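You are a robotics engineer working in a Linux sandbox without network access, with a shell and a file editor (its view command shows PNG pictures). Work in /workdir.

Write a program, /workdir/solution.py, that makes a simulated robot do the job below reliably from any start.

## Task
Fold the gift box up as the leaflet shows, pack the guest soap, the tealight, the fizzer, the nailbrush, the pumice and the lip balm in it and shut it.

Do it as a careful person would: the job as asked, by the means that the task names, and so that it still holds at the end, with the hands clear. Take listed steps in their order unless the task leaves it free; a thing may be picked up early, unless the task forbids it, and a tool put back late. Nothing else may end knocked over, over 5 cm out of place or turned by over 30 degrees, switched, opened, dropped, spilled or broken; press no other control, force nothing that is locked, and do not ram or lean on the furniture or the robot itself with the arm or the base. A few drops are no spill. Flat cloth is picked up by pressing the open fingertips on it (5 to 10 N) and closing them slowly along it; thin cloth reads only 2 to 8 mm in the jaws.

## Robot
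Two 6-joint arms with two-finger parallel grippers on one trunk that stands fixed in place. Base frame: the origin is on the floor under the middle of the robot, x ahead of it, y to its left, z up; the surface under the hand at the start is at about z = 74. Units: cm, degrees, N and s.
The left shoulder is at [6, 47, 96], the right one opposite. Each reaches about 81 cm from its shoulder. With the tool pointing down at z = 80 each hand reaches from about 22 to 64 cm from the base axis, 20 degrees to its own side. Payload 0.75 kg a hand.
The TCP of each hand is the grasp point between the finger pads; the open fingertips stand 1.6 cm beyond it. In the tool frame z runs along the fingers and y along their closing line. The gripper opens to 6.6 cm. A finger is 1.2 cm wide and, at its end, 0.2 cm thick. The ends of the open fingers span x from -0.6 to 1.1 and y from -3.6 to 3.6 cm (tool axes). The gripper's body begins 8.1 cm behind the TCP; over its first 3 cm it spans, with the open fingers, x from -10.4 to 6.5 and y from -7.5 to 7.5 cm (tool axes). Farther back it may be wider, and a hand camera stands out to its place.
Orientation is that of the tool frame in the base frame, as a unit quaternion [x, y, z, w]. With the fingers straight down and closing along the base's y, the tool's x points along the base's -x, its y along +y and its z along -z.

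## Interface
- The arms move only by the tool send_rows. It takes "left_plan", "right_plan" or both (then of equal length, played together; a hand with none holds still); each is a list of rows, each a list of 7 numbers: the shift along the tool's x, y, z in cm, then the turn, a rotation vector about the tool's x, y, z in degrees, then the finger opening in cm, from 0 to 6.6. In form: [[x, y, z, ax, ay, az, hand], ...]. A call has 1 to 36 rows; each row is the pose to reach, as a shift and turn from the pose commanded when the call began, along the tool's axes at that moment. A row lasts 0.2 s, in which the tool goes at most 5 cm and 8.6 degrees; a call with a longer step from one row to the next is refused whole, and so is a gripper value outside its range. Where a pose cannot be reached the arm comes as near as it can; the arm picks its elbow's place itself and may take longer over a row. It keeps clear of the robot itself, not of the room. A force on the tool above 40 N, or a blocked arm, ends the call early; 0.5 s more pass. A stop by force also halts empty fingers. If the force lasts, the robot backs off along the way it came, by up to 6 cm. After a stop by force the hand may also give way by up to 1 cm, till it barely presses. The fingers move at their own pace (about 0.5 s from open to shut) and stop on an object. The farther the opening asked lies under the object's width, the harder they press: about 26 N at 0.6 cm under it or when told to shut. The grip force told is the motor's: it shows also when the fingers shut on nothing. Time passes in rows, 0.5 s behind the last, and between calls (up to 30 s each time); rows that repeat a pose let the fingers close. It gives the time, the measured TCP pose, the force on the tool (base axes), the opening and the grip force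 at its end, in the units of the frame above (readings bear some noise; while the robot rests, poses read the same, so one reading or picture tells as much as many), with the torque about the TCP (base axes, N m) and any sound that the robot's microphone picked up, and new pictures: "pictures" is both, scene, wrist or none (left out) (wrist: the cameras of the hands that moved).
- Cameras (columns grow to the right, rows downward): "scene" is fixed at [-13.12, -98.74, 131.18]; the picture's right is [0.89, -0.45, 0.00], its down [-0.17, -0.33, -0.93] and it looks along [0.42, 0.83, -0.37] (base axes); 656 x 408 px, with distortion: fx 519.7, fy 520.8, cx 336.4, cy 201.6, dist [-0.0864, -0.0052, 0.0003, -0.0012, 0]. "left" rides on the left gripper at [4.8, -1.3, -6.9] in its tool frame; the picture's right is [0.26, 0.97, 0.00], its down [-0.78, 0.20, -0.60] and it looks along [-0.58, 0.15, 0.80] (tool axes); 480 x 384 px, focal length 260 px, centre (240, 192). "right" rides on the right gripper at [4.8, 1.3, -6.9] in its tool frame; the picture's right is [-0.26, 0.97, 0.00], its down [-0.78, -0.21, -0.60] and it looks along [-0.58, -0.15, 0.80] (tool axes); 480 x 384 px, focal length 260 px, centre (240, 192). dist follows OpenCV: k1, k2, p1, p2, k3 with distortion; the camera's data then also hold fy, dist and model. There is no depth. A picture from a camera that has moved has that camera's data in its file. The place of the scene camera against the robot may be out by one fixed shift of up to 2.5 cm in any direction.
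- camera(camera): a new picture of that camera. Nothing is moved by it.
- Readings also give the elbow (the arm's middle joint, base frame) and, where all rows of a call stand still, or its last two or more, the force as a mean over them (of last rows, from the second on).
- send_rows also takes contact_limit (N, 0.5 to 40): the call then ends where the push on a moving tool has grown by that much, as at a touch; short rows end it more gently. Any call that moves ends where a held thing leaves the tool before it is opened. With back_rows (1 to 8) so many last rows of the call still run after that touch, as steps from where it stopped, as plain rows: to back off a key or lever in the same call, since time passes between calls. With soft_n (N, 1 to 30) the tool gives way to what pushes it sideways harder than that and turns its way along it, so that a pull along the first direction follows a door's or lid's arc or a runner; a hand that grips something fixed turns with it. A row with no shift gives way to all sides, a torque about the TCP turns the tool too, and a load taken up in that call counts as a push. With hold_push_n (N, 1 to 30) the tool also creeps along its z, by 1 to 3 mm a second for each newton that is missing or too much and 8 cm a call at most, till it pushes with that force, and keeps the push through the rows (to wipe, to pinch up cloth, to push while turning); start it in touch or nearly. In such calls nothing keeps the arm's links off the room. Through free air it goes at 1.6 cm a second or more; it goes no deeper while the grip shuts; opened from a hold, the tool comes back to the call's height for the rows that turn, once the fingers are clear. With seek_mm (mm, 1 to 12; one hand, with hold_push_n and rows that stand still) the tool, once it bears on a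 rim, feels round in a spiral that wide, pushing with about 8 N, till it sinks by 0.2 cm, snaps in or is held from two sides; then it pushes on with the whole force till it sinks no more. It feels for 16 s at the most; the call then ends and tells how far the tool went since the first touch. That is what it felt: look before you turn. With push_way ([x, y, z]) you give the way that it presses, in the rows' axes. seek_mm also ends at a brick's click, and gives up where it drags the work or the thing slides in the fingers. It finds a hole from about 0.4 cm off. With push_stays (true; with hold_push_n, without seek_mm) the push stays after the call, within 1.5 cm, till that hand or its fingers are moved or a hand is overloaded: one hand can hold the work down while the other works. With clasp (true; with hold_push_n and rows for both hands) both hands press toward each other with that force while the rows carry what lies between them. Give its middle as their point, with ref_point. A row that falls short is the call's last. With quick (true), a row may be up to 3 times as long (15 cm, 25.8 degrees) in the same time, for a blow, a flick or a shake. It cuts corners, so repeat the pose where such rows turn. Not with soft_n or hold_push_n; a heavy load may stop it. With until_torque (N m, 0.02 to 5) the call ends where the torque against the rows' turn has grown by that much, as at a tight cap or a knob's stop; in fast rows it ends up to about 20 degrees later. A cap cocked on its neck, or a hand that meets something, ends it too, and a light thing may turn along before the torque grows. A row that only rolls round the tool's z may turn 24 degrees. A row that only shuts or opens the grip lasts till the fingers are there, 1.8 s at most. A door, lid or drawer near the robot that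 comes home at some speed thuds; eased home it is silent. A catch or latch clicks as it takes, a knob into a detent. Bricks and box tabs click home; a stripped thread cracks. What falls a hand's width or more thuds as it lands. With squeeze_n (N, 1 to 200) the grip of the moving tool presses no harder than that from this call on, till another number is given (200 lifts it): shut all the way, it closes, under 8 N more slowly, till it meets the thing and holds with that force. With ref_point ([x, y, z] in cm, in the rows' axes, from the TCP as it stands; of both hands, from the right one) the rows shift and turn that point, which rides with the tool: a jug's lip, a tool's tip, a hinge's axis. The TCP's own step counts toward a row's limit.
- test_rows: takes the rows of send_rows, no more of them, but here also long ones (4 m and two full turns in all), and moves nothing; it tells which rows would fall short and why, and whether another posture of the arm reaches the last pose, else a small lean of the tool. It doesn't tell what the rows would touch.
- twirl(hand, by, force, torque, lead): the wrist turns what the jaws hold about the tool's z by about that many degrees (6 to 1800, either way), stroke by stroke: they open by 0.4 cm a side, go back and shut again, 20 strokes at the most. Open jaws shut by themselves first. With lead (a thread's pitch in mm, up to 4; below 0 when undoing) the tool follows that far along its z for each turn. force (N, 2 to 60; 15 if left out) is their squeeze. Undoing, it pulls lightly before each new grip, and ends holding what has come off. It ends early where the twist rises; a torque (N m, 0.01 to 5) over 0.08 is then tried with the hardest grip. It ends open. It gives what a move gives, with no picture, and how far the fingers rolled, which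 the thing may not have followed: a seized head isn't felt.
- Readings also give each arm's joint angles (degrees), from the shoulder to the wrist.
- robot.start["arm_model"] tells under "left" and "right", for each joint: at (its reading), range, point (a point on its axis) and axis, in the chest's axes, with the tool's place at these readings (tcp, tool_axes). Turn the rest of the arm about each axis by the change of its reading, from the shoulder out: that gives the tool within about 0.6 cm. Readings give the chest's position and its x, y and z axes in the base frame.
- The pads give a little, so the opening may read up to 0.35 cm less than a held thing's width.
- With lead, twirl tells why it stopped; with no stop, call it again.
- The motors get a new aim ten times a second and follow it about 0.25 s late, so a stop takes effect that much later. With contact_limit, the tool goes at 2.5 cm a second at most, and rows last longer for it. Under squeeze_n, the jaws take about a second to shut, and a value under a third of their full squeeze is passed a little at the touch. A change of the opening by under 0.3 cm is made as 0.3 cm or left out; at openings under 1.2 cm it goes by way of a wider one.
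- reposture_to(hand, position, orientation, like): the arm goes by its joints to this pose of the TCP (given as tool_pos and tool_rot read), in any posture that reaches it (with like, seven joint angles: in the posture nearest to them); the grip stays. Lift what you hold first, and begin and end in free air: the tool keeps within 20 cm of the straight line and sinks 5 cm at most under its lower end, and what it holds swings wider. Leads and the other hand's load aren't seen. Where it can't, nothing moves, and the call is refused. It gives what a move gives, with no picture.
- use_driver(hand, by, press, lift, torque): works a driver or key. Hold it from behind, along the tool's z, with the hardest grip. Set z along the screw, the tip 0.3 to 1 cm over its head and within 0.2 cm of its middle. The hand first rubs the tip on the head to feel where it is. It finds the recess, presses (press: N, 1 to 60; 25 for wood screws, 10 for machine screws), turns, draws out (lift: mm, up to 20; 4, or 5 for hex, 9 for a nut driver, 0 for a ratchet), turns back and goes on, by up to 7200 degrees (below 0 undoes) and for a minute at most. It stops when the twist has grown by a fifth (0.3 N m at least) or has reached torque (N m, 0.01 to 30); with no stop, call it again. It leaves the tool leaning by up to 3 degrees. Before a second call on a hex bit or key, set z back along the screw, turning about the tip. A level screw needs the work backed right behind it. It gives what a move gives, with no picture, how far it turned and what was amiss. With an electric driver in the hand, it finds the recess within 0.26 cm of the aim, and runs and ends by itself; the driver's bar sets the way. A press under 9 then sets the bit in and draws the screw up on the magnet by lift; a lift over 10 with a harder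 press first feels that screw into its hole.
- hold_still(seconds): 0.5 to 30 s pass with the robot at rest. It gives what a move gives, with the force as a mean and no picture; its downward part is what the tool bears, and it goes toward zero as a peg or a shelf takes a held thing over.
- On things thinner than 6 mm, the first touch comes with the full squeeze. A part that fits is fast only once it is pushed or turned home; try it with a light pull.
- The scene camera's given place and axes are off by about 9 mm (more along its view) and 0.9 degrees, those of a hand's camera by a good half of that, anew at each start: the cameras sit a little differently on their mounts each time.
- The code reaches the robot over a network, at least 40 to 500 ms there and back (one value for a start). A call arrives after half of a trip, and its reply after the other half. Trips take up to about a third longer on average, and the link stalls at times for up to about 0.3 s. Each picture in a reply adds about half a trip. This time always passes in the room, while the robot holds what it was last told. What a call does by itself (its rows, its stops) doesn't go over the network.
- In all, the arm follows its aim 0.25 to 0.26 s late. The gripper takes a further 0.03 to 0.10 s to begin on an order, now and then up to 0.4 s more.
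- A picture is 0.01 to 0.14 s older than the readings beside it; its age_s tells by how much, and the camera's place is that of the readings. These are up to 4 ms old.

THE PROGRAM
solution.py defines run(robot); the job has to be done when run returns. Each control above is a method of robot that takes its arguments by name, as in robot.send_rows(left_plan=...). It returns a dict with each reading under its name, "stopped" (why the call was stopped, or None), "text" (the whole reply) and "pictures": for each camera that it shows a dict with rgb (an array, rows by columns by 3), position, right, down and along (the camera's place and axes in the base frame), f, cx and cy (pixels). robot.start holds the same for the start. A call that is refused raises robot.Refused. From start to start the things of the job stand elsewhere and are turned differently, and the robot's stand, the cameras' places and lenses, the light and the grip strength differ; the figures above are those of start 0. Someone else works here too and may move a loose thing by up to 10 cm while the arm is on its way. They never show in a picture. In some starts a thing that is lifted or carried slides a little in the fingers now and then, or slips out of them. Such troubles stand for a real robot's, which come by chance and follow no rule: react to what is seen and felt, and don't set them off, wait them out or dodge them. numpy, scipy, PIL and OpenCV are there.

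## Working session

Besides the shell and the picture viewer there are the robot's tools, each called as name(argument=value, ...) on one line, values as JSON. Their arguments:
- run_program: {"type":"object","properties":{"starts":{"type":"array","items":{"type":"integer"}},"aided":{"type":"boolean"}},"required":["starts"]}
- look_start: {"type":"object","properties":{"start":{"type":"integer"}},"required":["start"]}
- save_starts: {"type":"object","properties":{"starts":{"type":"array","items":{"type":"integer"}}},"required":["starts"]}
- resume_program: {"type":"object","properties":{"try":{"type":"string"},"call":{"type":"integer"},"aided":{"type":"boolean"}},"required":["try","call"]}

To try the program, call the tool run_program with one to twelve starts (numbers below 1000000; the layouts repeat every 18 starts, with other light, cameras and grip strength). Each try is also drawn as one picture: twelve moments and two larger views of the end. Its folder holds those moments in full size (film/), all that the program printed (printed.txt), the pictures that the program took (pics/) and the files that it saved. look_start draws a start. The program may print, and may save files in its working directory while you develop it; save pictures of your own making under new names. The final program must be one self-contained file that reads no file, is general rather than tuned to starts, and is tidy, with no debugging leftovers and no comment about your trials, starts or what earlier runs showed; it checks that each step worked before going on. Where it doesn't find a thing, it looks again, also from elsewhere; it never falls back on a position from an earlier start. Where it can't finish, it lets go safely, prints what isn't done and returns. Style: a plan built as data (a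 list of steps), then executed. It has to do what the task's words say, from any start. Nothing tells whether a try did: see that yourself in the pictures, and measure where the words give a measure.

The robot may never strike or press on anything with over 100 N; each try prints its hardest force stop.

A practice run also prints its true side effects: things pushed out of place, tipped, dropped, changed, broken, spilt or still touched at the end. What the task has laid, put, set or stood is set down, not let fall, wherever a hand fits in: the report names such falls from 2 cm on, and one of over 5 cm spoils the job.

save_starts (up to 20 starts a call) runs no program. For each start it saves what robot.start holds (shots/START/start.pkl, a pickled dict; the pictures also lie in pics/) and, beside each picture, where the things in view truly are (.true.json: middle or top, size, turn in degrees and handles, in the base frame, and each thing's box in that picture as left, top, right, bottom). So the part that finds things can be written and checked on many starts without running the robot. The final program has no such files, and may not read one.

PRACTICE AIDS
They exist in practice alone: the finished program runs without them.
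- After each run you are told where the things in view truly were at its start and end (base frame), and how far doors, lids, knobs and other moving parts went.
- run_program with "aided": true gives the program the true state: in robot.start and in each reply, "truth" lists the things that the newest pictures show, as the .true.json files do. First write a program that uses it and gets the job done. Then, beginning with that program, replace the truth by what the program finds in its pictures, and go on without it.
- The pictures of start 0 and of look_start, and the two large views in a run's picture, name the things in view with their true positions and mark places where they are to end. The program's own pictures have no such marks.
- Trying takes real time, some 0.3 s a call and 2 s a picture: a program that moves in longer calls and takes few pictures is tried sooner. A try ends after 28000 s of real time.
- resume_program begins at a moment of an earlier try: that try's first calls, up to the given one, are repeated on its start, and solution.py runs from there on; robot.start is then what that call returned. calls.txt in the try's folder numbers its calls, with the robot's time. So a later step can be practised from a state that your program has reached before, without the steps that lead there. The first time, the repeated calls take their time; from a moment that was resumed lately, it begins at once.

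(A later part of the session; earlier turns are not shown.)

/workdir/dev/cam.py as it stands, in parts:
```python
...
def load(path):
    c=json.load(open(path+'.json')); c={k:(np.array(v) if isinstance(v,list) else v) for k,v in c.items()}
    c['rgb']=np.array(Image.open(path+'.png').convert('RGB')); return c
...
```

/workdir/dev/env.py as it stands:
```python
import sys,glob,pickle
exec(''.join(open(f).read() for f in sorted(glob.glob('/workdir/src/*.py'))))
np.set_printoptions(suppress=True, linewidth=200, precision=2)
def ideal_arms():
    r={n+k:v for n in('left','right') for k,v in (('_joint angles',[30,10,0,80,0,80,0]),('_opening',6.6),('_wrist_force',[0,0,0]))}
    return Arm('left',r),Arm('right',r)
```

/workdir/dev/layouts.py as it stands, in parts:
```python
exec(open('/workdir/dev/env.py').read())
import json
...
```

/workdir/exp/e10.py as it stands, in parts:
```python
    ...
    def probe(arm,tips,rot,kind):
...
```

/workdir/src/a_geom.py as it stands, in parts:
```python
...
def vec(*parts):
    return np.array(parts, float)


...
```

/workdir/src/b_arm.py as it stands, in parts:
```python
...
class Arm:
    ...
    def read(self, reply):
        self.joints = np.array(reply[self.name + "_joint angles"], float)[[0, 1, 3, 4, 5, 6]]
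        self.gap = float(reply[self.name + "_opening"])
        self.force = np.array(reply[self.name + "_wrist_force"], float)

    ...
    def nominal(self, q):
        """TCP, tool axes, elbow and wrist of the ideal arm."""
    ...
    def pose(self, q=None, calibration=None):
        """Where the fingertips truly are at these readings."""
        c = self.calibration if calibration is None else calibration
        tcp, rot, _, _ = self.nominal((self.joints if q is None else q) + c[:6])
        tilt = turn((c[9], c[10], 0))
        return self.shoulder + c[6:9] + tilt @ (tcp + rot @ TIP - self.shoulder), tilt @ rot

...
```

```bash
cd /workdir; cat > dev/t11.py <<'EOF'
exec(open('/workdir/dev/env.py').read())
import re,collections
P=pickle.load(open('runs/021_start2/probe.pkl','rb')); L,R=ideal_arms()
print(collections.Counter((p['kind'],re.sub(r'[\d.]+','',p['text'].split('(')[1].split(';')[0]) if '(' in p['text'] else 'ok') for p in P))
def boxpts(x0,x1,y0,y1,d0,d1):
    return np.array([(x,y,-d) for x in (x0,x1) for y in (y0,y1) for d in (d0,d1)])
parts=dict(tip=boxpts(-.5,.5,-3.6,3.6,0,0.1),fing=boxpts(-2.9,2,-5.5,5.5,7,7.1),rail=boxpts(-2.4,1.6,-7.5,7.5,9.7,12.7),cam=boxpts(-10.8,-6,-2.3,2.3,9.7,13),small=boxpts(3.5,6.1,0,2.6,8,10),motor=boxpts(-3,3,-3,3,12,21.6))
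for p in P:
    m=re.search(r'\(row (\d+): (.*?); short by ([\d.]+)',p['text'])
    if p['kind']=='body' and m and 'body' in m[2] and int(m[1])>4:
        q=p['q'][int(m[1])-4]; tip,rot=R.pose(q); tip=tip+vec(float(m[3]),0,0); _,_,el,w=R.nominal(q)
        s=''
        for n,v in parts.items():
            W=tip+v@rot.T; k=np.argmin(W[:,0]+0.5*np.maximum(W[:,2]-83,0)); s+=' %s(%.0f,%.0f)'%(n,W[k,0],W[k,2])
        p['s']='y%.0f'%tip[1]+s+' w(%.0f,%.0f,%.0f)'%tuple(w)
for p in [p for p in P if 's' in p][:40]: print(p['s'])
EOF
python3 dev/t11.py
```

```text
Counter({('body', "row : the arm would meet the robot's body"): 104, ('hand', 'row : the arm would meet the other arm'): 75, ('hand', 'ok'): 53, ('body', 'row : joint  at its end '): 11, ('hand', 'row : joint  at its end '): 11, ('body', 'ok'): 5, ('hand', "row : the arm would meet the robot's body"): 1})
y-12 tip(24,81) fing(18,85) rail(13,88) cam(21,93) small(15,87) motor(9,97) w(12,-6,99)
y-15 tip(19,82) fing(14,88) rail(14,90) cam(7,87) small(21,90) motor(13,92) w(12,-18,102)
y-2 tip(27,77) fing(21,82) rail(16,85) cam(22,90) small(21,85) motor(15,95) w(17,-4,97)
y-13 tip(23,75) fing(20,82) rail(18,84) cam(20,85) small(24,83) motor(22,87) w(23,-14,97)
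y-2 tip(20,79) fing(17,86) rail(17,88) cam(10,88) small(24,87) motor(17,91) w(19,-2,101)
y5 tip(30,74) fing(25,81) rail(25,84) cam(18,84) small(33,82) motor(25,85) w(26,-0,94)
y-6 tip(18,82) fing(16,89) rail(14,91) cam(22,91) small(19,91) motor(18,94) w(20,-9,104)
y-11 tip(19,79) fing(17,86) rail(17,88) cam(26,88) small(17,88) motor(18,91) w(22,-13,100)
y-5 tip(24,79) fing(18,84) rail(13,87) cam(17,89) small(19,89) motor(12,97) w(14,-1,99)
y-26 tip(18,83) fing(18,87) rail(16,89) cam(19,94) small(22,85) motor(21,90) w(24,-40,99)
y-20 tip(24,73) fing(20,79) rail(17,82) cam(25,82) small(22,83) motor(20,84) w(22,-31,92)
y-19 tip(25,76) fing(21,80) rail(18,82) cam(20,80) small(27,85) motor(22,84) w(22,-32,93)
y-24 tip(19,80) fing(18,86) rail(16,90) cam(24,90) small(19,86) motor(20,90) w(25,-31,99)
y-29 tip(18,80) fing(18,86) rail(18,87) cam(27,85) small(18,91) motor(20,91) w(26,-42,98)
y-5 tip(20,76) fing(18,83) rail(18,86) cam(27,85) small(18,85) motor(19,88) w(23,-8,98)
y-29 tip(20,81) fing(16,87) rail(14,89) cam(23,91) small(15,88) motor(16,92) w(17,-27,103)
y-4 tip(20,76) fing(18,83) rail(17,86) cam(19,86) small(23,84) motor(21,88) w(24,-3,97)
y-15 tip(21,74) fing(19,80) rail(18,82) cam(27,84) small(17,83) motor(18,86) w(21,-20,96)
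y-4 tip(19,77) fing(18,83) rail(19,84) cam(27,84) small(16,87) motor(19,89) w(24,-15,97)
y-19 tip(28,77) fing(22,81) rail(17,83) cam(22,87) small(21,85) motor(14,93) w(16,-15,95)
y-8 tip(18,82) fing(17,88) rail(15,91) cam(19,93) small(20,88) motor(19,93) w(21,-13,103)
y-17 tip(23,74) fing(19,81) rail(17,83) cam(26,84) small(19,82) motor(20,86) w(22,-15,96)
y-17 tip(18,83) fing(20,83) rail(21,84) cam(28,85) small(16,88) motor(20,89) w(26,-28,97)
y-0 tip(18,81) fing(19,86) rail(18,88) cam(21,92) small(23,84) motor(23,89) w(27,-10,99)
y-28 tip(19,79) fing(17,86) rail(17,88) cam(26,89) small(14,86) motor(17,91) w(19,-28,100)
y7 tip(31,76) fing(25,80) rail(21,84) cam(18,83) small(29,86) motor(18,92) w(21,6,95)
y-18 tip(19,78) fing(18,86) rail(17,88) cam(25,87) small(21,87) motor(20,91) w(25,-22,99)
y-1 tip(21,77) fing(18,84) rail(16,86) cam(19,89) small(22,84) motor(20,89) w(22,-6,98)
y-12 tip(28,72) fing(21,76) rail(17,79) cam(17,84) small(25,79) motor(15,88) w(18,-21,90)
y-2 tip(34,77) fing(27,81) rail(23,86) cam(19,81) small(31,88) motor(19,93) w(21,0,94)
y0 tip(32,80) fing(26,85) rail(23,90) cam(16,85) small(31,90) motor(19,97) w(21,-3,98)
y-14 tip(21,77) fing(18,84) rail(17,87) cam(15,87) small(24,85) motor(20,89) w(22,-14,99)
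y-8 tip(20,77) fing(18,83) rail(17,85) cam(27,84) small(19,87) motor(20,89) w(25,-18,97)
y-3 tip(26,78) fing(21,82) rail(16,86) cam(20,89) small(22,86) motor(15,96) w(17,-3,98)
y-8 tip(26,73) fing(20,78) rail(17,83) cam(25,88) small(20,80) motor(15,91) w(18,-5,93)
y-26 tip(19,82) fing(15,87) rail(12,89) cam(15,89) small(19,91) motor(15,93) w(15,-22,103)
y-3 tip(20,77) fing(18,84) rail(16,87) cam(21,86) small(21,85) motor(21,89) w(24,-2,98)
y1 tip(19,82) fing(18,85) rail(16,88) cam(20,81) small(24,89) motor(21,88) w(26,-13,96)
y-27 tip(25,76) fing(20,81) rail(18,83) cam(26,85) small(19,83) motor(19,87) w(19,-22,97)
y-8 tip(32,72) fing(26,77) rail(23,81) cam(18,82) small(31,83) motor(21,91) w(23,-12,93)
```

```bash
cd /workdir; ls; ls src dev exp runs; wc -l src/*.py dev/*.py; cat src/a_geom.py src/b_arm.py
```

```text
dev
exp
pics
runs
shots
solution.py
src
start0
v
dev:
bot1.py
build.py
cam.py
dry.py
env.py
flatfit.py
harness.py
kin.py
layouts.pkl
layouts.py
lib0.py
mont.py
rect.py
t1.py
t10.py
t11.py
t2.py
t3.py
t4.py
t5.py
t6.py
t7.py
t8.py
t9.py

exp:
e1.py
e10.py
e2.py
e3.py
e4.py
e5.py
e6.py
e7.py
e8.py
e9.py

runs:
002_start0
003_start0
004_start2
004_start5
005_start2
006_start2
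007_start2
008_start2
009_start2
010_start2
011_start2
012_start2
013_start2
014_start2
015_start2
016_start2
017_start2
018_start2
019_start2
020_start2
021_start2

src:
a_geom.py
b_arm.py
c_hands.py
d_view.py
e_blank.py
f_survey.py
   92 src/a_geom.py
  125 src/b_arm.py
  113 src/c_hands.py
   59 src/d_view.py
  150 src/e_blank.py
   55 src/f_survey.py
   40 dev/bot1.py
    9 dev/build.py
   19 dev/cam.py
   33 dev/dry.py
    6 dev/env.py
   82 dev/flatfit.py
   45 dev/harness.py
   34 dev/kin.py
   27 dev/layouts.py
   27 dev/lib0.py
   12 dev/mont.py
   17 dev/rect.py
   22 dev/t1.py
   31 dev/t10.py
   16 dev/t11.py
   13 dev/t2.py
   19 dev/t3.py
   37 dev/t4.py
   17 dev/t5.py
   28 dev/t6.py
   12 dev/t7.py
   59 dev/t8.py
   10 dev/t9.py
 1209 total
import numpy as np
import cv2
from scipy.ndimage import map_coordinates
from scipy.spatial.transform import Rotation

TABLE = 74.0
UP = np.array([0.0, 0.0, 1.0])


class Failed(Exception):
    """A step could not be done."""


# ---------------------------------------------------------------- geometry

def vec(*parts):
    return np.array(parts, float)


def unit(v):
    v = np.asarray(v, float)
    return v / np.linalg.norm(v)


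def cos(angle):
    return np.cos(np.radians(angle))


def sin(angle):
    return np.sin(np.radians(angle))


def heading(v):
    return float(np.degrees(np.arctan2(v[1], v[0])))


def wrap(angle):
    return (angle + 180.0) % 360.0 - 180.0


def rot_x(a):
    c, s = cos(a), sin(a)
    return np.array([[1, 0, 0], [0, c, -s], [0, s, c]])


def rot_y(a):
    c, s = cos(a), sin(a)
    return np.array([[c, 0, s], [0, 1, 0], [-s, 0, c]])


def rot_z(a):
    c, s = cos(a), sin(a)
    return np.array([[c, -s, 0], [s, c, 0], [0, 0, 1]])


def turn(v):
    """The matrix of a rotation vector in degrees."""
    x, y, z = v
    angle = (x * x + y * y + z * z) ** 0.5
    if angle < 1e-9:
        return np.eye(3)
    k = np.array([[0, -z, y], [z, 0, -x], [-y, x, 0]]) / angle
    return np.eye(3) + sin(angle) * k + (1 - cos(angle)) * (k @ k)


def turn_vector(rot):
    return Rotation.from_matrix(rot).as_rotvec(degrees=True)


def tool_axes(along, back):
    """The tool's axes from the way its fingers point and the side that its camera is on."""
    z = unit(along)
    x = unit(back - z * (back @ z))
    return np.column_stack([x, np.cross(z, x), z])


def leaning(azimuth, lean, roll):
    """Fingers that point down but for a lean toward an azimuth; at no roll the camera is under them."""
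    return rot_z(azimuth) @ rot_y(180 - lean) @ rot_z(roll)


def solve(residuals, guess, mean, spread, noise, reach, rounds=3):
    """Gauss-Newton with a prior, in which residuals beyond reach count less. Gives values and covariance."""
    x = np.array(guess, float)
    for _ in range(rounds):
        r = residuals(x)
        jac = np.column_stack([(residuals(x + step) - r) / 1e-3 for step in np.diag(spread * 1e-3)])
        weight = 1 / (1 + (r / reach) ** 2) / noise ** 2
        normal = jac.T @ (jac * weight[:, None]) + np.eye(len(x))
        x = x - spread * np.linalg.solve(normal, jac.T @ (weight * r) + (x - mean) / spread)
    return x, np.linalg.inv(normal) * np.outer(spread, spread)


# ---------------------------------------------------------------- the arms

UPPER_ARM = vec(6, 0, 30)
FOREARM = 30.0
WRIST_TO_TCP = 20.0
TIP = vec(0.4, 0, 1.6)
WIDE_OPEN = 6.6
JOINT_RANGE = np.array([[-170, 170], [-100, 66], [19, 172], [-168, 168], [10, 120], [-168, 168]])
JOINT_FRICTION = vec(0.27, 0.74, 0.48, 0.25, 0.13, 0.35)
JOINT_SAG = vec(0, 1.6, 0.53, 0.48, 0.3, 0)
JOINT_GIVE = vec(0.85, 0.25, 0.15, 0.5, 0.25, 1.0)
# Joint offsets, shift and tilt of the shoulder, shift and turn of the camera on its mount.
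CALIBRATION_SPREAD = vec(1.5, 1.5, 1.5, 4, 3, 4, 0.8, 0.8, 0.8, 0.5, 0.5, 0.5, 0.5, 0.6, 0.4, 0.4, 0.4)


class Arm:
    """An arm's kinematics, its calibration and what it was last told. Poses are those of the fingertips."""

    def __init__(self, name, reply):
        self.name = name
        self.sign = 1 if name == "right" else -1
        self.shoulder = vec(6, -47 * self.sign, 96)
        self.calibration = np.zeros(len(CALIBRATION_SPREAD))
        self.opening = WIDE_OPEN
        self.read(reply)
        self.take_up()

    def read(self, reply):
        self.joints = np.array(reply[self.name + "_joint angles"], float)[[0, 1, 3, 4, 5, 6]]
        self.gap = float(reply[self.name + "_opening"])
        self.force = np.array(reply[self.name + "_wrist_force"], float)

    def take_up(self):
        """Go on from the readings, where the command is not known."""
        self.aim = self.joints.copy()
        self.drag = np.zeros(6)
        self.command = self.nominal(self.joints)[:2]
        self.known = False

    def nominal(self, q):
        """TCP, tool axes, elbow and wrist of the ideal arm."""
        upper = rot_z(self.sign * q[0]) @ rot_y(q[1])
        elbow = self.shoulder + upper @ UPPER_ARM
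        fore = upper @ rot_y(q[2])
        wrist = elbow + FOREARM * fore[:, 2]
        rot = fore @ rot_z(self.sign * q[3]) @ rot_y(q[4]) @ rot_z(self.sign * q[5])
        return wrist + WRIST_TO_TCP * rot[:, 2], rot, elbow, wrist

    def pose(self, q=None, calibration=None):
        """Where the fingertips truly are at these readings."""
        c = self.calibration if calibration is None else calibration
        tcp, rot, _, _ = self.nominal((self.joints if q is None else q) + c[:6])
        tilt = turn((c[9], c[10], 0))
        return self.shoulder + c[6:9] + tilt @ (tcp + rot @ TIP - self.shoulder), tilt @ rot

    @property
    def goal(self):
        return self.pose(self.aim)

    def mount(self, calibration=None):
        """The camera's place and axes, from the fingertips."""
        c = self.calibration if calibration is None else calibration
        s = self.sign
        axes = np.array([[-0.2565 * s, -0.775, -0.5775], [0.9665, -0.2058 * s, -0.1531 * s], [0, -0.5975, 0.8019]])
        return vec(4.8, 1.3 * s, -6.9) - TIP + c[11:14], turn(c[14:17]) @ axes

    def camera(self, q, calibration=None):
        tip, rot = self.pose(q, calibration)
        place, axes = self.mount(calibration)
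        return tip + rot @ place, rot @ axes

    def reach(self, tips, rots):
        """The readings at which the fingertips have these poses, and how far inside its range each lies."""
        c = self.calibration
        tilt = turn((c[9], c[10], 0))
        rots = tilt.T @ np.asarray(rots)
        wrist = (np.asarray(tips) - self.shoulder - c[6:9]) @ tilt - rots @ (TIP + WRIST_TO_TCP * UP)
        upper = np.linalg.norm(UPPER_ARM)
        crank = np.arctan2(UPPER_ARM[0], UPPER_ARM[2])
        stretch = (np.sum(wrist ** 2, -1) - upper ** 2 - FOREARM ** 2) / (2 * upper * FOREARM)
        bend = np.arccos(np.clip(stretch, -1, 1))
        azimuth = np.arctan2(wrist[..., 1], wrist[..., 0])
        rise = (np.arctan2(np.hypot(wrist[..., 0], wrist[..., 1]), wrist[..., 2])
                - np.arctan2(FOREARM * np.sin(bend), upper + FOREARM * np.cos(bend)))
        ca, sa, cp, sp = np.cos(azimuth), np.sin(azimuth), np.cos(rise + bend), np.sin(rise + bend)
        fore = np.stack([np.stack([ca * cp, sa * cp, -sp], -1), np.stack([-sa, ca, 0 * ca], -1),
                         np.stack([ca * sp, sa * sp, cp], -1)], -2)
        m = fore @ rots
        q = np.degrees(np.stack([self.sign * azimuth, rise - crank, bend + crank,
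                                 self.sign * np.arctan2(m[..., 1, 2], m[..., 0, 2]),
                                 np.arccos(np.clip(m[..., 2, 2], -1, 1)),
                                 self.sign * np.arctan2(m[..., 2, 1], -m[..., 2, 0])], -1)) - c[:6]
        margin = np.minimum(q - JOINT_RANGE[:, 0], JOINT_RANGE[:, 1] - q).min(-1)
        return q, margin - 100 * np.maximum(stretch - 1, 0)

    def sag(self, q):
        """How far the weight of the arm turns each joint past its command."""
        _, rot, elbow, wrist = self.nominal(q)
        base = rot_z(self.sign * q[0])
        fore = base @ rot_y(q[1] + q[2])
        hand = 9 * rot[:, 2]

        def moment(axis, lever):
            return lever[0] * axis[1] - lever[1] * axis[0]

        beyond_elbow = 1.3 * (wrist - elbow) + 0.9 * hand
        return JOINT_SAG * vec(0, moment(base[:, 1], 2.1 * (elbow - self.shoulder) + beyond_elbow) / 100,
                               moment(base[:, 1], beyond_elbow) / 50,
                               self.sign * moment(fore[:, 2], hand) / 9,
                               moment((fore @ rot_z(self.sign * q[3]))[:, 1], hand) / 9, 0)

    def pressing(self, tip, rot, force):
        """The pose to aim at so that the soft arm bears on what it touches here with this force."""
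        q = self.reach(tip, rot)[0]
        levers = np.array([self.pose(q + step)[0] - tip for step in 0.01 * np.eye(6)]) / np.radians(0.01) / 100
        return self.pose(q + JOINT_GIVE * (levers @ force))

    def order(self, q):
        """Aim at these readings: the command makes up for sag and for friction the way each joint turns."""
        self.drag = np.clip(self.drag + (q - self.aim) / (0.3 * JOINT_FRICTION), -1, 1)
        self.aim = q
        self.command = self.nominal(q - self.sag(q) + JOINT_FRICTION * self.drag)[:2]
        return self.command
```

```bash
cd /workdir; cat src/c_hands.py src/d_view.py src/e_blank.py src/f_survey.py
```

```text
HAND_CORNERS = np.array([(x, y, z) for x, y in ((-10.8, 2.5), (-10.8, -2.5), (6.1, 2.5), (6.1, -2.5), (-2, 7.5), (2, 7.5),
                                                (-2, -7.5), (2, -7.5)) for z in (-9.7, -13)] + [(0, 3.5, 0), (0, -3.5, 0)])


def between(a, b, count):
    """Poses from just after a up to b, along a straight line."""
    spin = turn_vector(a[1].T @ b[1])
    return [(a[0] + (b[0] - a[0]) * t, a[1] @ turn(spin * t)) for t in np.arange(1, count + 1) / count]


class Hands:
    """Plays paths of both arms as rows and keeps the last reply."""

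    def __init__(self, robot):
        self.robot = robot
        self.reply = robot.start
        self.left, self.right = self.arms = [Arm(name, robot.start) for name in ("left", "right")]

    def other(self, arm):
        return self.left if arm is self.right else self.right

    def take(self, reply):
        self.reply = reply
        for arm in self.arms:
            arm.read(reply)

    def anchor(self, arm):
        """Make the arm's command known by giving it outright; the hand has to be in free air."""
        if arm.known:
            return
        tcp, rot = arm.order(arm.aim)
        like = np.insert(arm.aim, 2, 0)
        self.take(self.robot.reposture_to(hand=arm.name, position=tcp.tolist(), like=like.tolist(),
                                          orientation=Rotation.from_matrix(rot).as_quat().tolist()))
        arm.known = True

    def line(self, arm, poses, speed, start=None):
        """Rows (readings, opening) through poses (tip, axes[, opening]) at a speed in cm a second."""
        rows = []
        last, opening = (arm.goal, arm.opening) if start is None else (arm.pose(start[0]), start[1])
        for pose in poses:
            count = int(np.ceil(max(np.linalg.norm(pose[0] - last[0]) / min(0.2 * speed, 2.5),
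                                    np.linalg.norm(turn_vector(last[1].T @ pose[1])) / 5, 1) - 1e-6))
            steps = between(last, pose, count)
            q, margin = arm.reach([s[0] for s in steps], [s[1] for s in steps])
            if margin.min() < -4:
                raise Failed("the %s arm can't reach %s" % (arm.name, np.round(pose[0], 1)))
            opening = pose[2] if len(pose) > 2 else opening
            rows += [(joints, opening) for joints in q]
            last = pose
        return rows

    def swing(self, arm, q, opening, start=None, above=TABLE + 7):
        """Rows that take the joints evenly to these readings, with the shoulder raised to stay above a height."""
        begin = arm.aim if start is None else start[0]

        def lowest(joints):
            tip, rot = arm.pose(joints)
            return tip[2] + (HAND_CORNERS @ rot[2]).min()

        def course(t, lift):
            return begin + (q - begin) * t - vec(0, lift * np.sin(np.pi * t), 0, 0, 0, 0)

        times = np.linspace(0, 1, 9)
        above = min(above, lowest(begin), lowest(q)) - 0.1
        lift = next((k for k in range(0, 30, 2) if all(lowest(course(t, k)) > above for t in times)), 30)
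        poses = [arm.nominal(course(t, lift))[:2] for t in times]
        pace = max(max(np.linalg.norm(b[0] - a[0]) / 4.5, np.linalg.norm(turn_vector(a[1].T @ b[1])) / 13)
                   for a, b in zip(poses, poses[1:]))
        count = int(np.ceil(max(8 * pace, np.abs(q - begin).max() / 14, 1)))
        return [(course(t, lift), opening) for t in np.arange(1, count + 1) / count]

    def play(self, plans, rest=0, **options):
        """Play the rows of one or both arms together; rest adds still rows. Says whether all were played."""
        plans = {arm: rows for arm, rows in plans.items() if rows}
        if not plans:
            return True
        length = max(map(len, plans.values())) + rest
        plans = {arm: rows + rows[-1:] * (length - len(rows)) for arm, rows in plans.items()}
        pictures = options.pop("pictures", None)
        for first in range(0, length, 36):
            call = dict(options)
            if pictures and first + 36 >= length:
                call["pictures"] = pictures
            for arm, rows in plans.items():
                last = tcp, rot = arm.command
                call[arm.name + "_plan"] = plan = []
                for q, opening in rows[first:first + 36]:
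                    now = arm.order(q)
                    if (np.linalg.norm(now[0] - last[0]) > 4.9
                            or np.linalg.norm(turn_vector(last[1].T @ now[1])) > 8.4):
                        call["quick"] = True
                    plan.append([*map(float, rot.T @ (now[0] - tcp)), *map(float, turn_vector(rot.T @ now[1])),
                                 float(np.clip(opening, 0, WIDE_OPEN))])
                    last, arm.opening = now, opening
            self.take(self.robot.send_rows(**call))
            if self.reply["stopped"] or "out of reach" in self.reply["text"]:
                for arm in plans:
                    arm.take_up()
                return False
        return True

    def move(self, arm, poses, speed=8.0, **options):
        return self.play({arm: self.line(arm, poses, speed)}, **options)

    def view(self, arm):
        """What the arm's camera sees now."""
        picture = self.reply.get("pictures", {}).get(arm.name)
        if picture is None:
            picture = self.robot.camera(camera=arm.name)["pictures"][arm.name]
        return View(picture, arm)


# ---------------------------------------------------------------- pictures

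class View:
    """A picture with its camera, and which of its pixels are card and which are robot."""

    def __init__(self, picture, arm=None):
        self.arm = arm
        self.rgb = np.asarray(picture["rgb"])
        self.focal = vec(picture["f"], picture.get("fy", picture["f"]))
        self.centre = vec(picture["cx"], picture["cy"])
        self.dist = picture.get("dist")
        if arm is None:
            self.camera = (np.array(picture["position"], float),
                           np.column_stack([picture[k] for k in ("right", "down", "along")]))
        else:
            self.joints, self.gap = arm.joints.copy(), arm.gap
            self.camera = arm.camera(self.joints)
        colour = self.rgb.astype(np.float32)
        self.chroma = (colour[..., 1] + colour[..., 2]) / 2 - colour[..., 0]
        self.value = colour.max(2)
        self.card = self.chroma > 0.25 * (self.value + 8)
        dark = cv2.morphologyEx(((self.value < 78) & ~self.card).astype(np.uint8), cv2.MORPH_OPEN, np.ones((7, 7)))
        self.hidden = cv2.dilate(dark, np.ones((7, 7))) > 0

    def project(self, points, camera=None):
        place, axes = camera or self.camera
        local = (points - place) @ axes
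        flat = local[..., :2] / np.maximum(local[..., 2:], 1e-2)
        if self.dist is not None:
            r2 = np.minimum(np.sum(flat ** 2, -1, keepdims=True), 1.5)
            flat = flat * (1 + self.dist[0] * r2 + self.dist[1] * r2 ** 2)
        return self.centre + self.focal * flat

    def lookup(self, image, pixels, outside=0.0):
        return map_coordinates(image.astype(np.float32), [pixels[..., 1] - 0.5, pixels[..., 0] - 0.5],
                               order=1, cval=outside)

    def across(self, points, outward, along, camera=None):
        """The pixels of edge points and the picture's directions square to the edge and out of it."""
        pixels = self.project(points, camera)
        tangent = self.project(points + 0.02 * along, camera) - pixels
        normal = np.column_stack([tangent[:, 1], -tangent[:, 0]])
        normal /= np.linalg.norm(normal, axis=1, keepdims=True) + 1e-9
        side = np.sum(normal * (self.project(points + 0.02 * outward, camera) - pixels), 1)
        return pixels, normal * np.where(side < 0, -1, 1)[:, None]

    def card_edges(self, pixels, normals, window):
        """Where the card ends along each normal, nearest to the pixel: which were found, and their offsets."""
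        steps = np.arange(-window - 3, window + 3.01, 0.5)
        ray = pixels[:, None] + normals[:, None] * steps[None, :, None]
        card = self.lookup(self.card, ray) >= 0.5
        free = self.lookup(self.hidden, ray, 1.0) < 0.1
        edge = card[:, 6:-7] & ~card[:, 7:-6] & card[:, :-13] & ~card[:, 12:-1] & free[:, 12:-1] & free[:, 7:-6]
        nearest = np.where(edge, np.abs(steps[6:-7]), 1e3).argmin(1)
        profile = np.take_along_axis(self.lookup(self.chroma, ray), nearest[:, None] + np.arange(13), 1)
        share = np.clip(profile / np.maximum(profile[:, :2].mean(1, keepdims=True), 1), 0, 1)
        return edge.any(1), steps[nearest] - 0.25 + 0.5 * share.sum(1)


# ---------------------------------------------------------------- the flat blank and the calibration

CARD = 0.3
# Half the outline in the box's own axes: x across the box, y toward the lid.
OUTLINE = [[(0, -17.4), (3.2, -17.4)], [(3.4, -17.7), (6.4, -17.7)], [(6.6, -17.4), (8.64, -17.4), (8.82, -12.11)],
           [(9.35, -12.99), (12.8, -12.99), (13.7, -11.0), (13.7, -7.07)], [(13.89, -7.07), (13.89, 7.07)],
           [(13.7, 7.07), (13.7, 10.4), (12.7, 12.35), (9.35, 12.35)],
           [(9.6, 12.87), (10.68, 13.72), (11.65, 15.03), (12.6, 16.85), (12.62, 23.62), (8.72, 25.22)],
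           [(8.2, 25.9), (7.12, 29.8), (0, 29.8)]]
GRID_CORNER = vec(-10, -75)
GRID_SIZE = 130, 150


def outline_samples():
    """Points on the blank's outline, with the ways out of it and along it."""
    samples = []
    for chain in OUTLINE:
        for a, b in zip(np.array(chain), np.array(chain[1:])):
            length = np.linalg.norm(b - a)
            t = (b - a) / length
            for s in np.linspace(0.25, length - 0.25, max(2, int(length / 0.5))):
                for m in (1, -1):
                    samples.append([(m * (a[0] + t[0] * s), a[1] + t[1] * s, CARD), (m * t[1], -t[0], 0),
                                    (m * t[0], t[1], 0)])
    return np.array(samples).transpose(1, 0, 2)


def finger_samples():
    """Points on the outline of the open fingers, from the fingertips, with the ways out of it and along it."""
    samples = []
    for m in (1, -1):
        for a, b, out, count in (((0.87, 3.56, 1.6), (1.63, 5.04, -2), (1, 0, 0.3), 12),
                                 ((-0.07, 3.27, 1.6), (0.87, 3.27, 1.6), (0, -1, 0), 6),
                                 ((-1.68, 3.71, -3), (-0.07, 3.27, 1.6), (0, -1, 0), 12)):
            a, b, out = (np.array(v) * (1, m, 1) for v in (a, b, out))
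            samples += [(a + (b - a) * t - TIP, out, b - a) for t in np.linspace(0.15, 0.85, count)]
    return np.array(samples).transpose(1, 0, 2)


BLANK_EDGE = outline_samples()
FINGER_EDGE = finger_samples()


def on_table(place, points):
    """Points of the box's axes in the base frame; place is its x, y and turn."""
    return points @ rot_z(place[2]).T + (place[0], place[1], TABLE)


def card_map(view):
    """The table from above, a cell a centimetre: 1 where the view shows card, -1 where it shows none."""
    x, y = np.meshgrid(*(np.arange(n) for n in GRID_SIZE), indexing="ij")
    pixels = view.project(np.dstack([x + GRID_CORNER[0], y + GRID_CORNER[1], np.full(x.shape, TABLE)]))
    return view.lookup(np.where(view.card, 1.0, np.where(view.hidden, 0.0, -1.0)), pixels)


def match_blank(evidence, near, shift, spin):
    """The blank's place that best covers the card in a map, within a shift and a spin of another."""
    half = np.concatenate(OUTLINE)
    polygon = np.concatenate([half, half[::-1] * (-1, 1)])
    best = -np.inf, None
    for angle in near[2] + np.arange(-spin, spin + 0.1, 3):
        mask = np.zeros((65, 65), np.uint8)
        corners = (polygon @ rot_z(angle)[:2, :2].T + 32)[:, ::-1]
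        cv2.fillPoly(mask, [np.round(corners * 16).astype(np.int32)], 255, cv2.LINE_AA, 4)
        score = cv2.matchTemplate(evidence, cv2.erode(mask, np.ones((2, 2))) / np.float32(255), cv2.TM_CCORR)
        x, y = np.meshgrid(*(np.arange(n) + 31.5 + c for n, c in zip(score.shape, GRID_CORNER)), indexing="ij")
        away = np.hypot(x - near[0], y - near[1]) / shift
        score = np.where(away > 1, -np.inf, score - 4 * away ** 2 - 4 * ((angle - near[2]) / spin) ** 2)
        k = np.unravel_index(score.argmax(), score.shape)
        if score[k] > best[0]:
            best = score[k], vec(x[k], y[k], wrap(angle))
    return best


def trace_blank(view, place):
    """Fit the blank's outline to one picture. Gives the share of it that fits and the edge points found."""
    points, outward, along = BLANK_EDGE
    origin = rot_z(place[2]).T @ (view.camera[0] - (place[0], place[1], TABLE)), rot_z(place[2]).T @ view.camera[1]
    pivot = origin[0] + origin[1][:, 2] * origin[0][2] / max(-origin[1][2, 2], 0.5)

    def camera(x):
        return pivot + turn(x[3:]) @ (origin[0] - pivot) + x[:3], turn(x[3:]) @ origin[1]

    x = np.zeros(6)
    for window in (30, 22, 15, 10, 6, 4, 3):
        pixels, normals = view.across(points, outward, along, camera(x))
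        found, offset = view.card_edges(pixels, normals, window)
        if found.sum() < 20:
            return 0.0, None
        target = (pixels + normals * offset[:, None])[found]

        def miss(values):
            return np.sum((view.project(points[found], camera(values)) - target) * normals[found], 1)

        x, _ = solve(miss, x, 0, vec(2, 2, 1.5, 5, 5, 5), 2.0, window / 5)
    good = np.abs(miss(x)) < 1.0
    in_sight = np.all([view.lookup(view.hidden, pixels + k * normals, 1.0) < 0.1 for k in (-4, 4)], 0)
    return good.sum() / max(in_sight.sum(), 40), (points[found][good], target[good], normals[found][good])


def trace_fingers(views):
    """The edge points of the open fingers in an arm's pictures, or None."""
    view, arm = views[0], views[0].arm
    green = np.mean([v.rgb[..., 1] for v in views], 0)
    points, outward, along = FINGER_EDGE
    place, axes = arm.mount()
    best = 0, None
    for guess in [vec(0, 0, 0)] + [vec(x, y, 0) for x in (-0.6, 0.6) for y in (-0.5, 0.5)]:
        x = guess
        for window in (40, 30, 20, 10, 6, 4):
            pixels, normals = view.across(points, outward, along, (place + x, axes))
            steps = np.arange(-window, window + 0.01, 0.5)
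            level = view.lookup(green, pixels[:, None] + normals[:, None] * steps[None, :, None], 50.0)
            rise = (level[:, 4:] - level[:, :-4]) * (level[:, :-4] < 90)
            peak = np.clip(rise.argmax(1), 2, rise.shape[1] - 3)
            weight = np.maximum(np.take_along_axis(rise, peak[:, None] + np.arange(-2, 3), 1), 1e-3)
            target = pixels + normals * (steps[peak + 2] + weight @ np.arange(-1, 1.1, 0.5) / weight.sum(1))[:, None]
            found = weight.max(1) > 20

            def miss(values):
                return np.sum((view.project(points, (place + values, axes)) - target) * normals, 1) * found

            x, _ = solve(miss, x, 0, vec(0.6, 0.6, 0.6), 1.0, window / 6)
        good = found & (np.abs(miss(x)) < 1.0)
        if good.sum() > best[0]:
            best = good.sum(), (points[good], target[good], normals[good])
    return best[1] if best[0] > 0.6 * len(points) else None


def adjust(arms, place, traced, fingers):
    """Fit both arms' calibration and the blank's place to all traced pictures. Gives the place and each miss."""
    size = len(CALIBRATION_SPREAD)

    def misses(x):
        own = dict(zip(arms, x[3:].reshape(-1, size)))
        parts = [np.sum((view.project(on_table(x, points), view.arm.camera(view.joints, own[view.arm])) - target)
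                        * normals, 1) for view, (points, target, normals) in traced]
        return parts + [2 * np.sum((view.project(points, view.arm.mount(own[view.arm])) - target) * normals, 1)
                        for view, (points, target, normals) in fingers]

    x = np.concatenate([place] + [arm.calibration for arm in arms])
    mean = np.concatenate([place, np.zeros(size * len(arms))])
    spread = np.concatenate([vec(10, 10, 20)] + [CALIBRATION_SPREAD] * len(arms))
    for reach in (40, 10, 3):
        x, _ = solve(lambda values: np.concatenate(misses(values)), x, mean, spread, 4.0, reach, 2)
    for arm, values in zip(arms, x[3:].reshape(-1, size)):
        arm.calibration = values
    return x[:3], [float(np.sqrt(np.mean(part ** 2))) for part in misses(x)[:len(traced)]]


def survey_postures(arm, place, count):
    """Well spread postures, on the arm's own side, from which its camera sees much of the blank's outline."""
    rng = np.random.default_rng(0)
    middle = on_table(place, vec(0, 6, 0))
    tries = 1500
    tips = middle + rng.uniform((-14, 8, 9), (6, 22, 22), (tries, 3)) * (1, -arm.sign, 1)
    rots = np.array([leaning(arm.sign * a, b, c) for a, b, c in rng.uniform((-10, 0, -180), (130, 55, 180), (tries, 3))])
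    q, margin = arm.reach(tips, rots)
    corners = tips[:, None] + HAND_CORNERS @ rots.transpose(0, 2, 1)
    fit = ((margin > 8) & (np.abs(q[:, 3]) < 70) & (corners[..., 2].min(1) > TABLE + 7) & (corners[..., 0].min(1) > 21)
           & (corners[..., 0].max(1) < 54) & ((-arm.sign * (corners[..., 1] - middle[1])).min(1) > 5))
    outline = on_table(place, BLANK_EDGE[0])
    useful = []
    for joints in q[fit]:
        position, axes = arm.camera(joints)
        local = (outline - position) @ axes
        u, v = (local[:, :2] / np.maximum(local[:, 2:], 1e-2)).T
        seen = (np.abs(u) < 0.85) & (v > -0.68) & (v < np.where(np.abs(u) < 0.25, 0.6, -0.25)) & (local[:, 2] < 42)
        useful.append(seen.sum())
    q = q[fit][np.argsort(useful)[::-1][:max(fit.sum() // 3, 3 * count)]]
    chosen = [q[0]]
    while len(chosen) < count:
        apart = np.linalg.norm((q[:, None] - np.array(chosen)) / vec(12, 12, 20, 18, 14, 70), axis=2).min(1)
        chosen.append(q[apart.argmax()])
    return sorted(chosen, key=lambda joints: joints[5])


def survey(hands):
    """Find the flat blank and calibrate both arms and their cameras on it. Gives the blank's place."""
    start = hands.robot.start["pictures"]
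    evidence = sum(card_map(view) for view in [View(start["scene"])] + [View(start[a.name], a) for a in hands.arms])
    places = [match_blank(evidence, vec(42, 0, angle), 30, 60)[1] for angle in (0, 180)]
    postures = {arm: survey_postures(arm, places[0], 7) for arm in hands.arms}
    for arm in hands.arms:
        hands.anchor(arm)
    views = []
    for k in range(7):
        hands.play({arm: hands.swing(arm, postures[arm][k], WIDE_OPEN) for arm in hands.arms}, 2, pictures="wrist")
        views += [hands.view(arm) for arm in hands.arms]
    maps = [card_map(view) for view in views]
    options = []
    for place in places:
        traces = [trace_blank(view, match_blank(m, place, 9, 15)[1]) for view, m in zip(views, maps)]
        options.append((sum(share for share, _ in traces), place, traces))
        print('survey', place, np.round([share for share, _ in traces], 2))
    _, place, traces = max(options, key=lambda option: option[0])
    traced = [(view, edge) for view, (share, edge) in zip(views, traces) if share > 0.6]
    fingers = [(views[k], trace_fingers(views[k::2])) for k in (0, 1)]
    place, misses = adjust(hands.arms, place, traced, [f for f in fingers if f[1] is not None])
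    print('adjusted', place, np.round(misses, 2))
    for arm in hands.arms:
        print(arm.name, arm.calibration.round(2))
    return place
```

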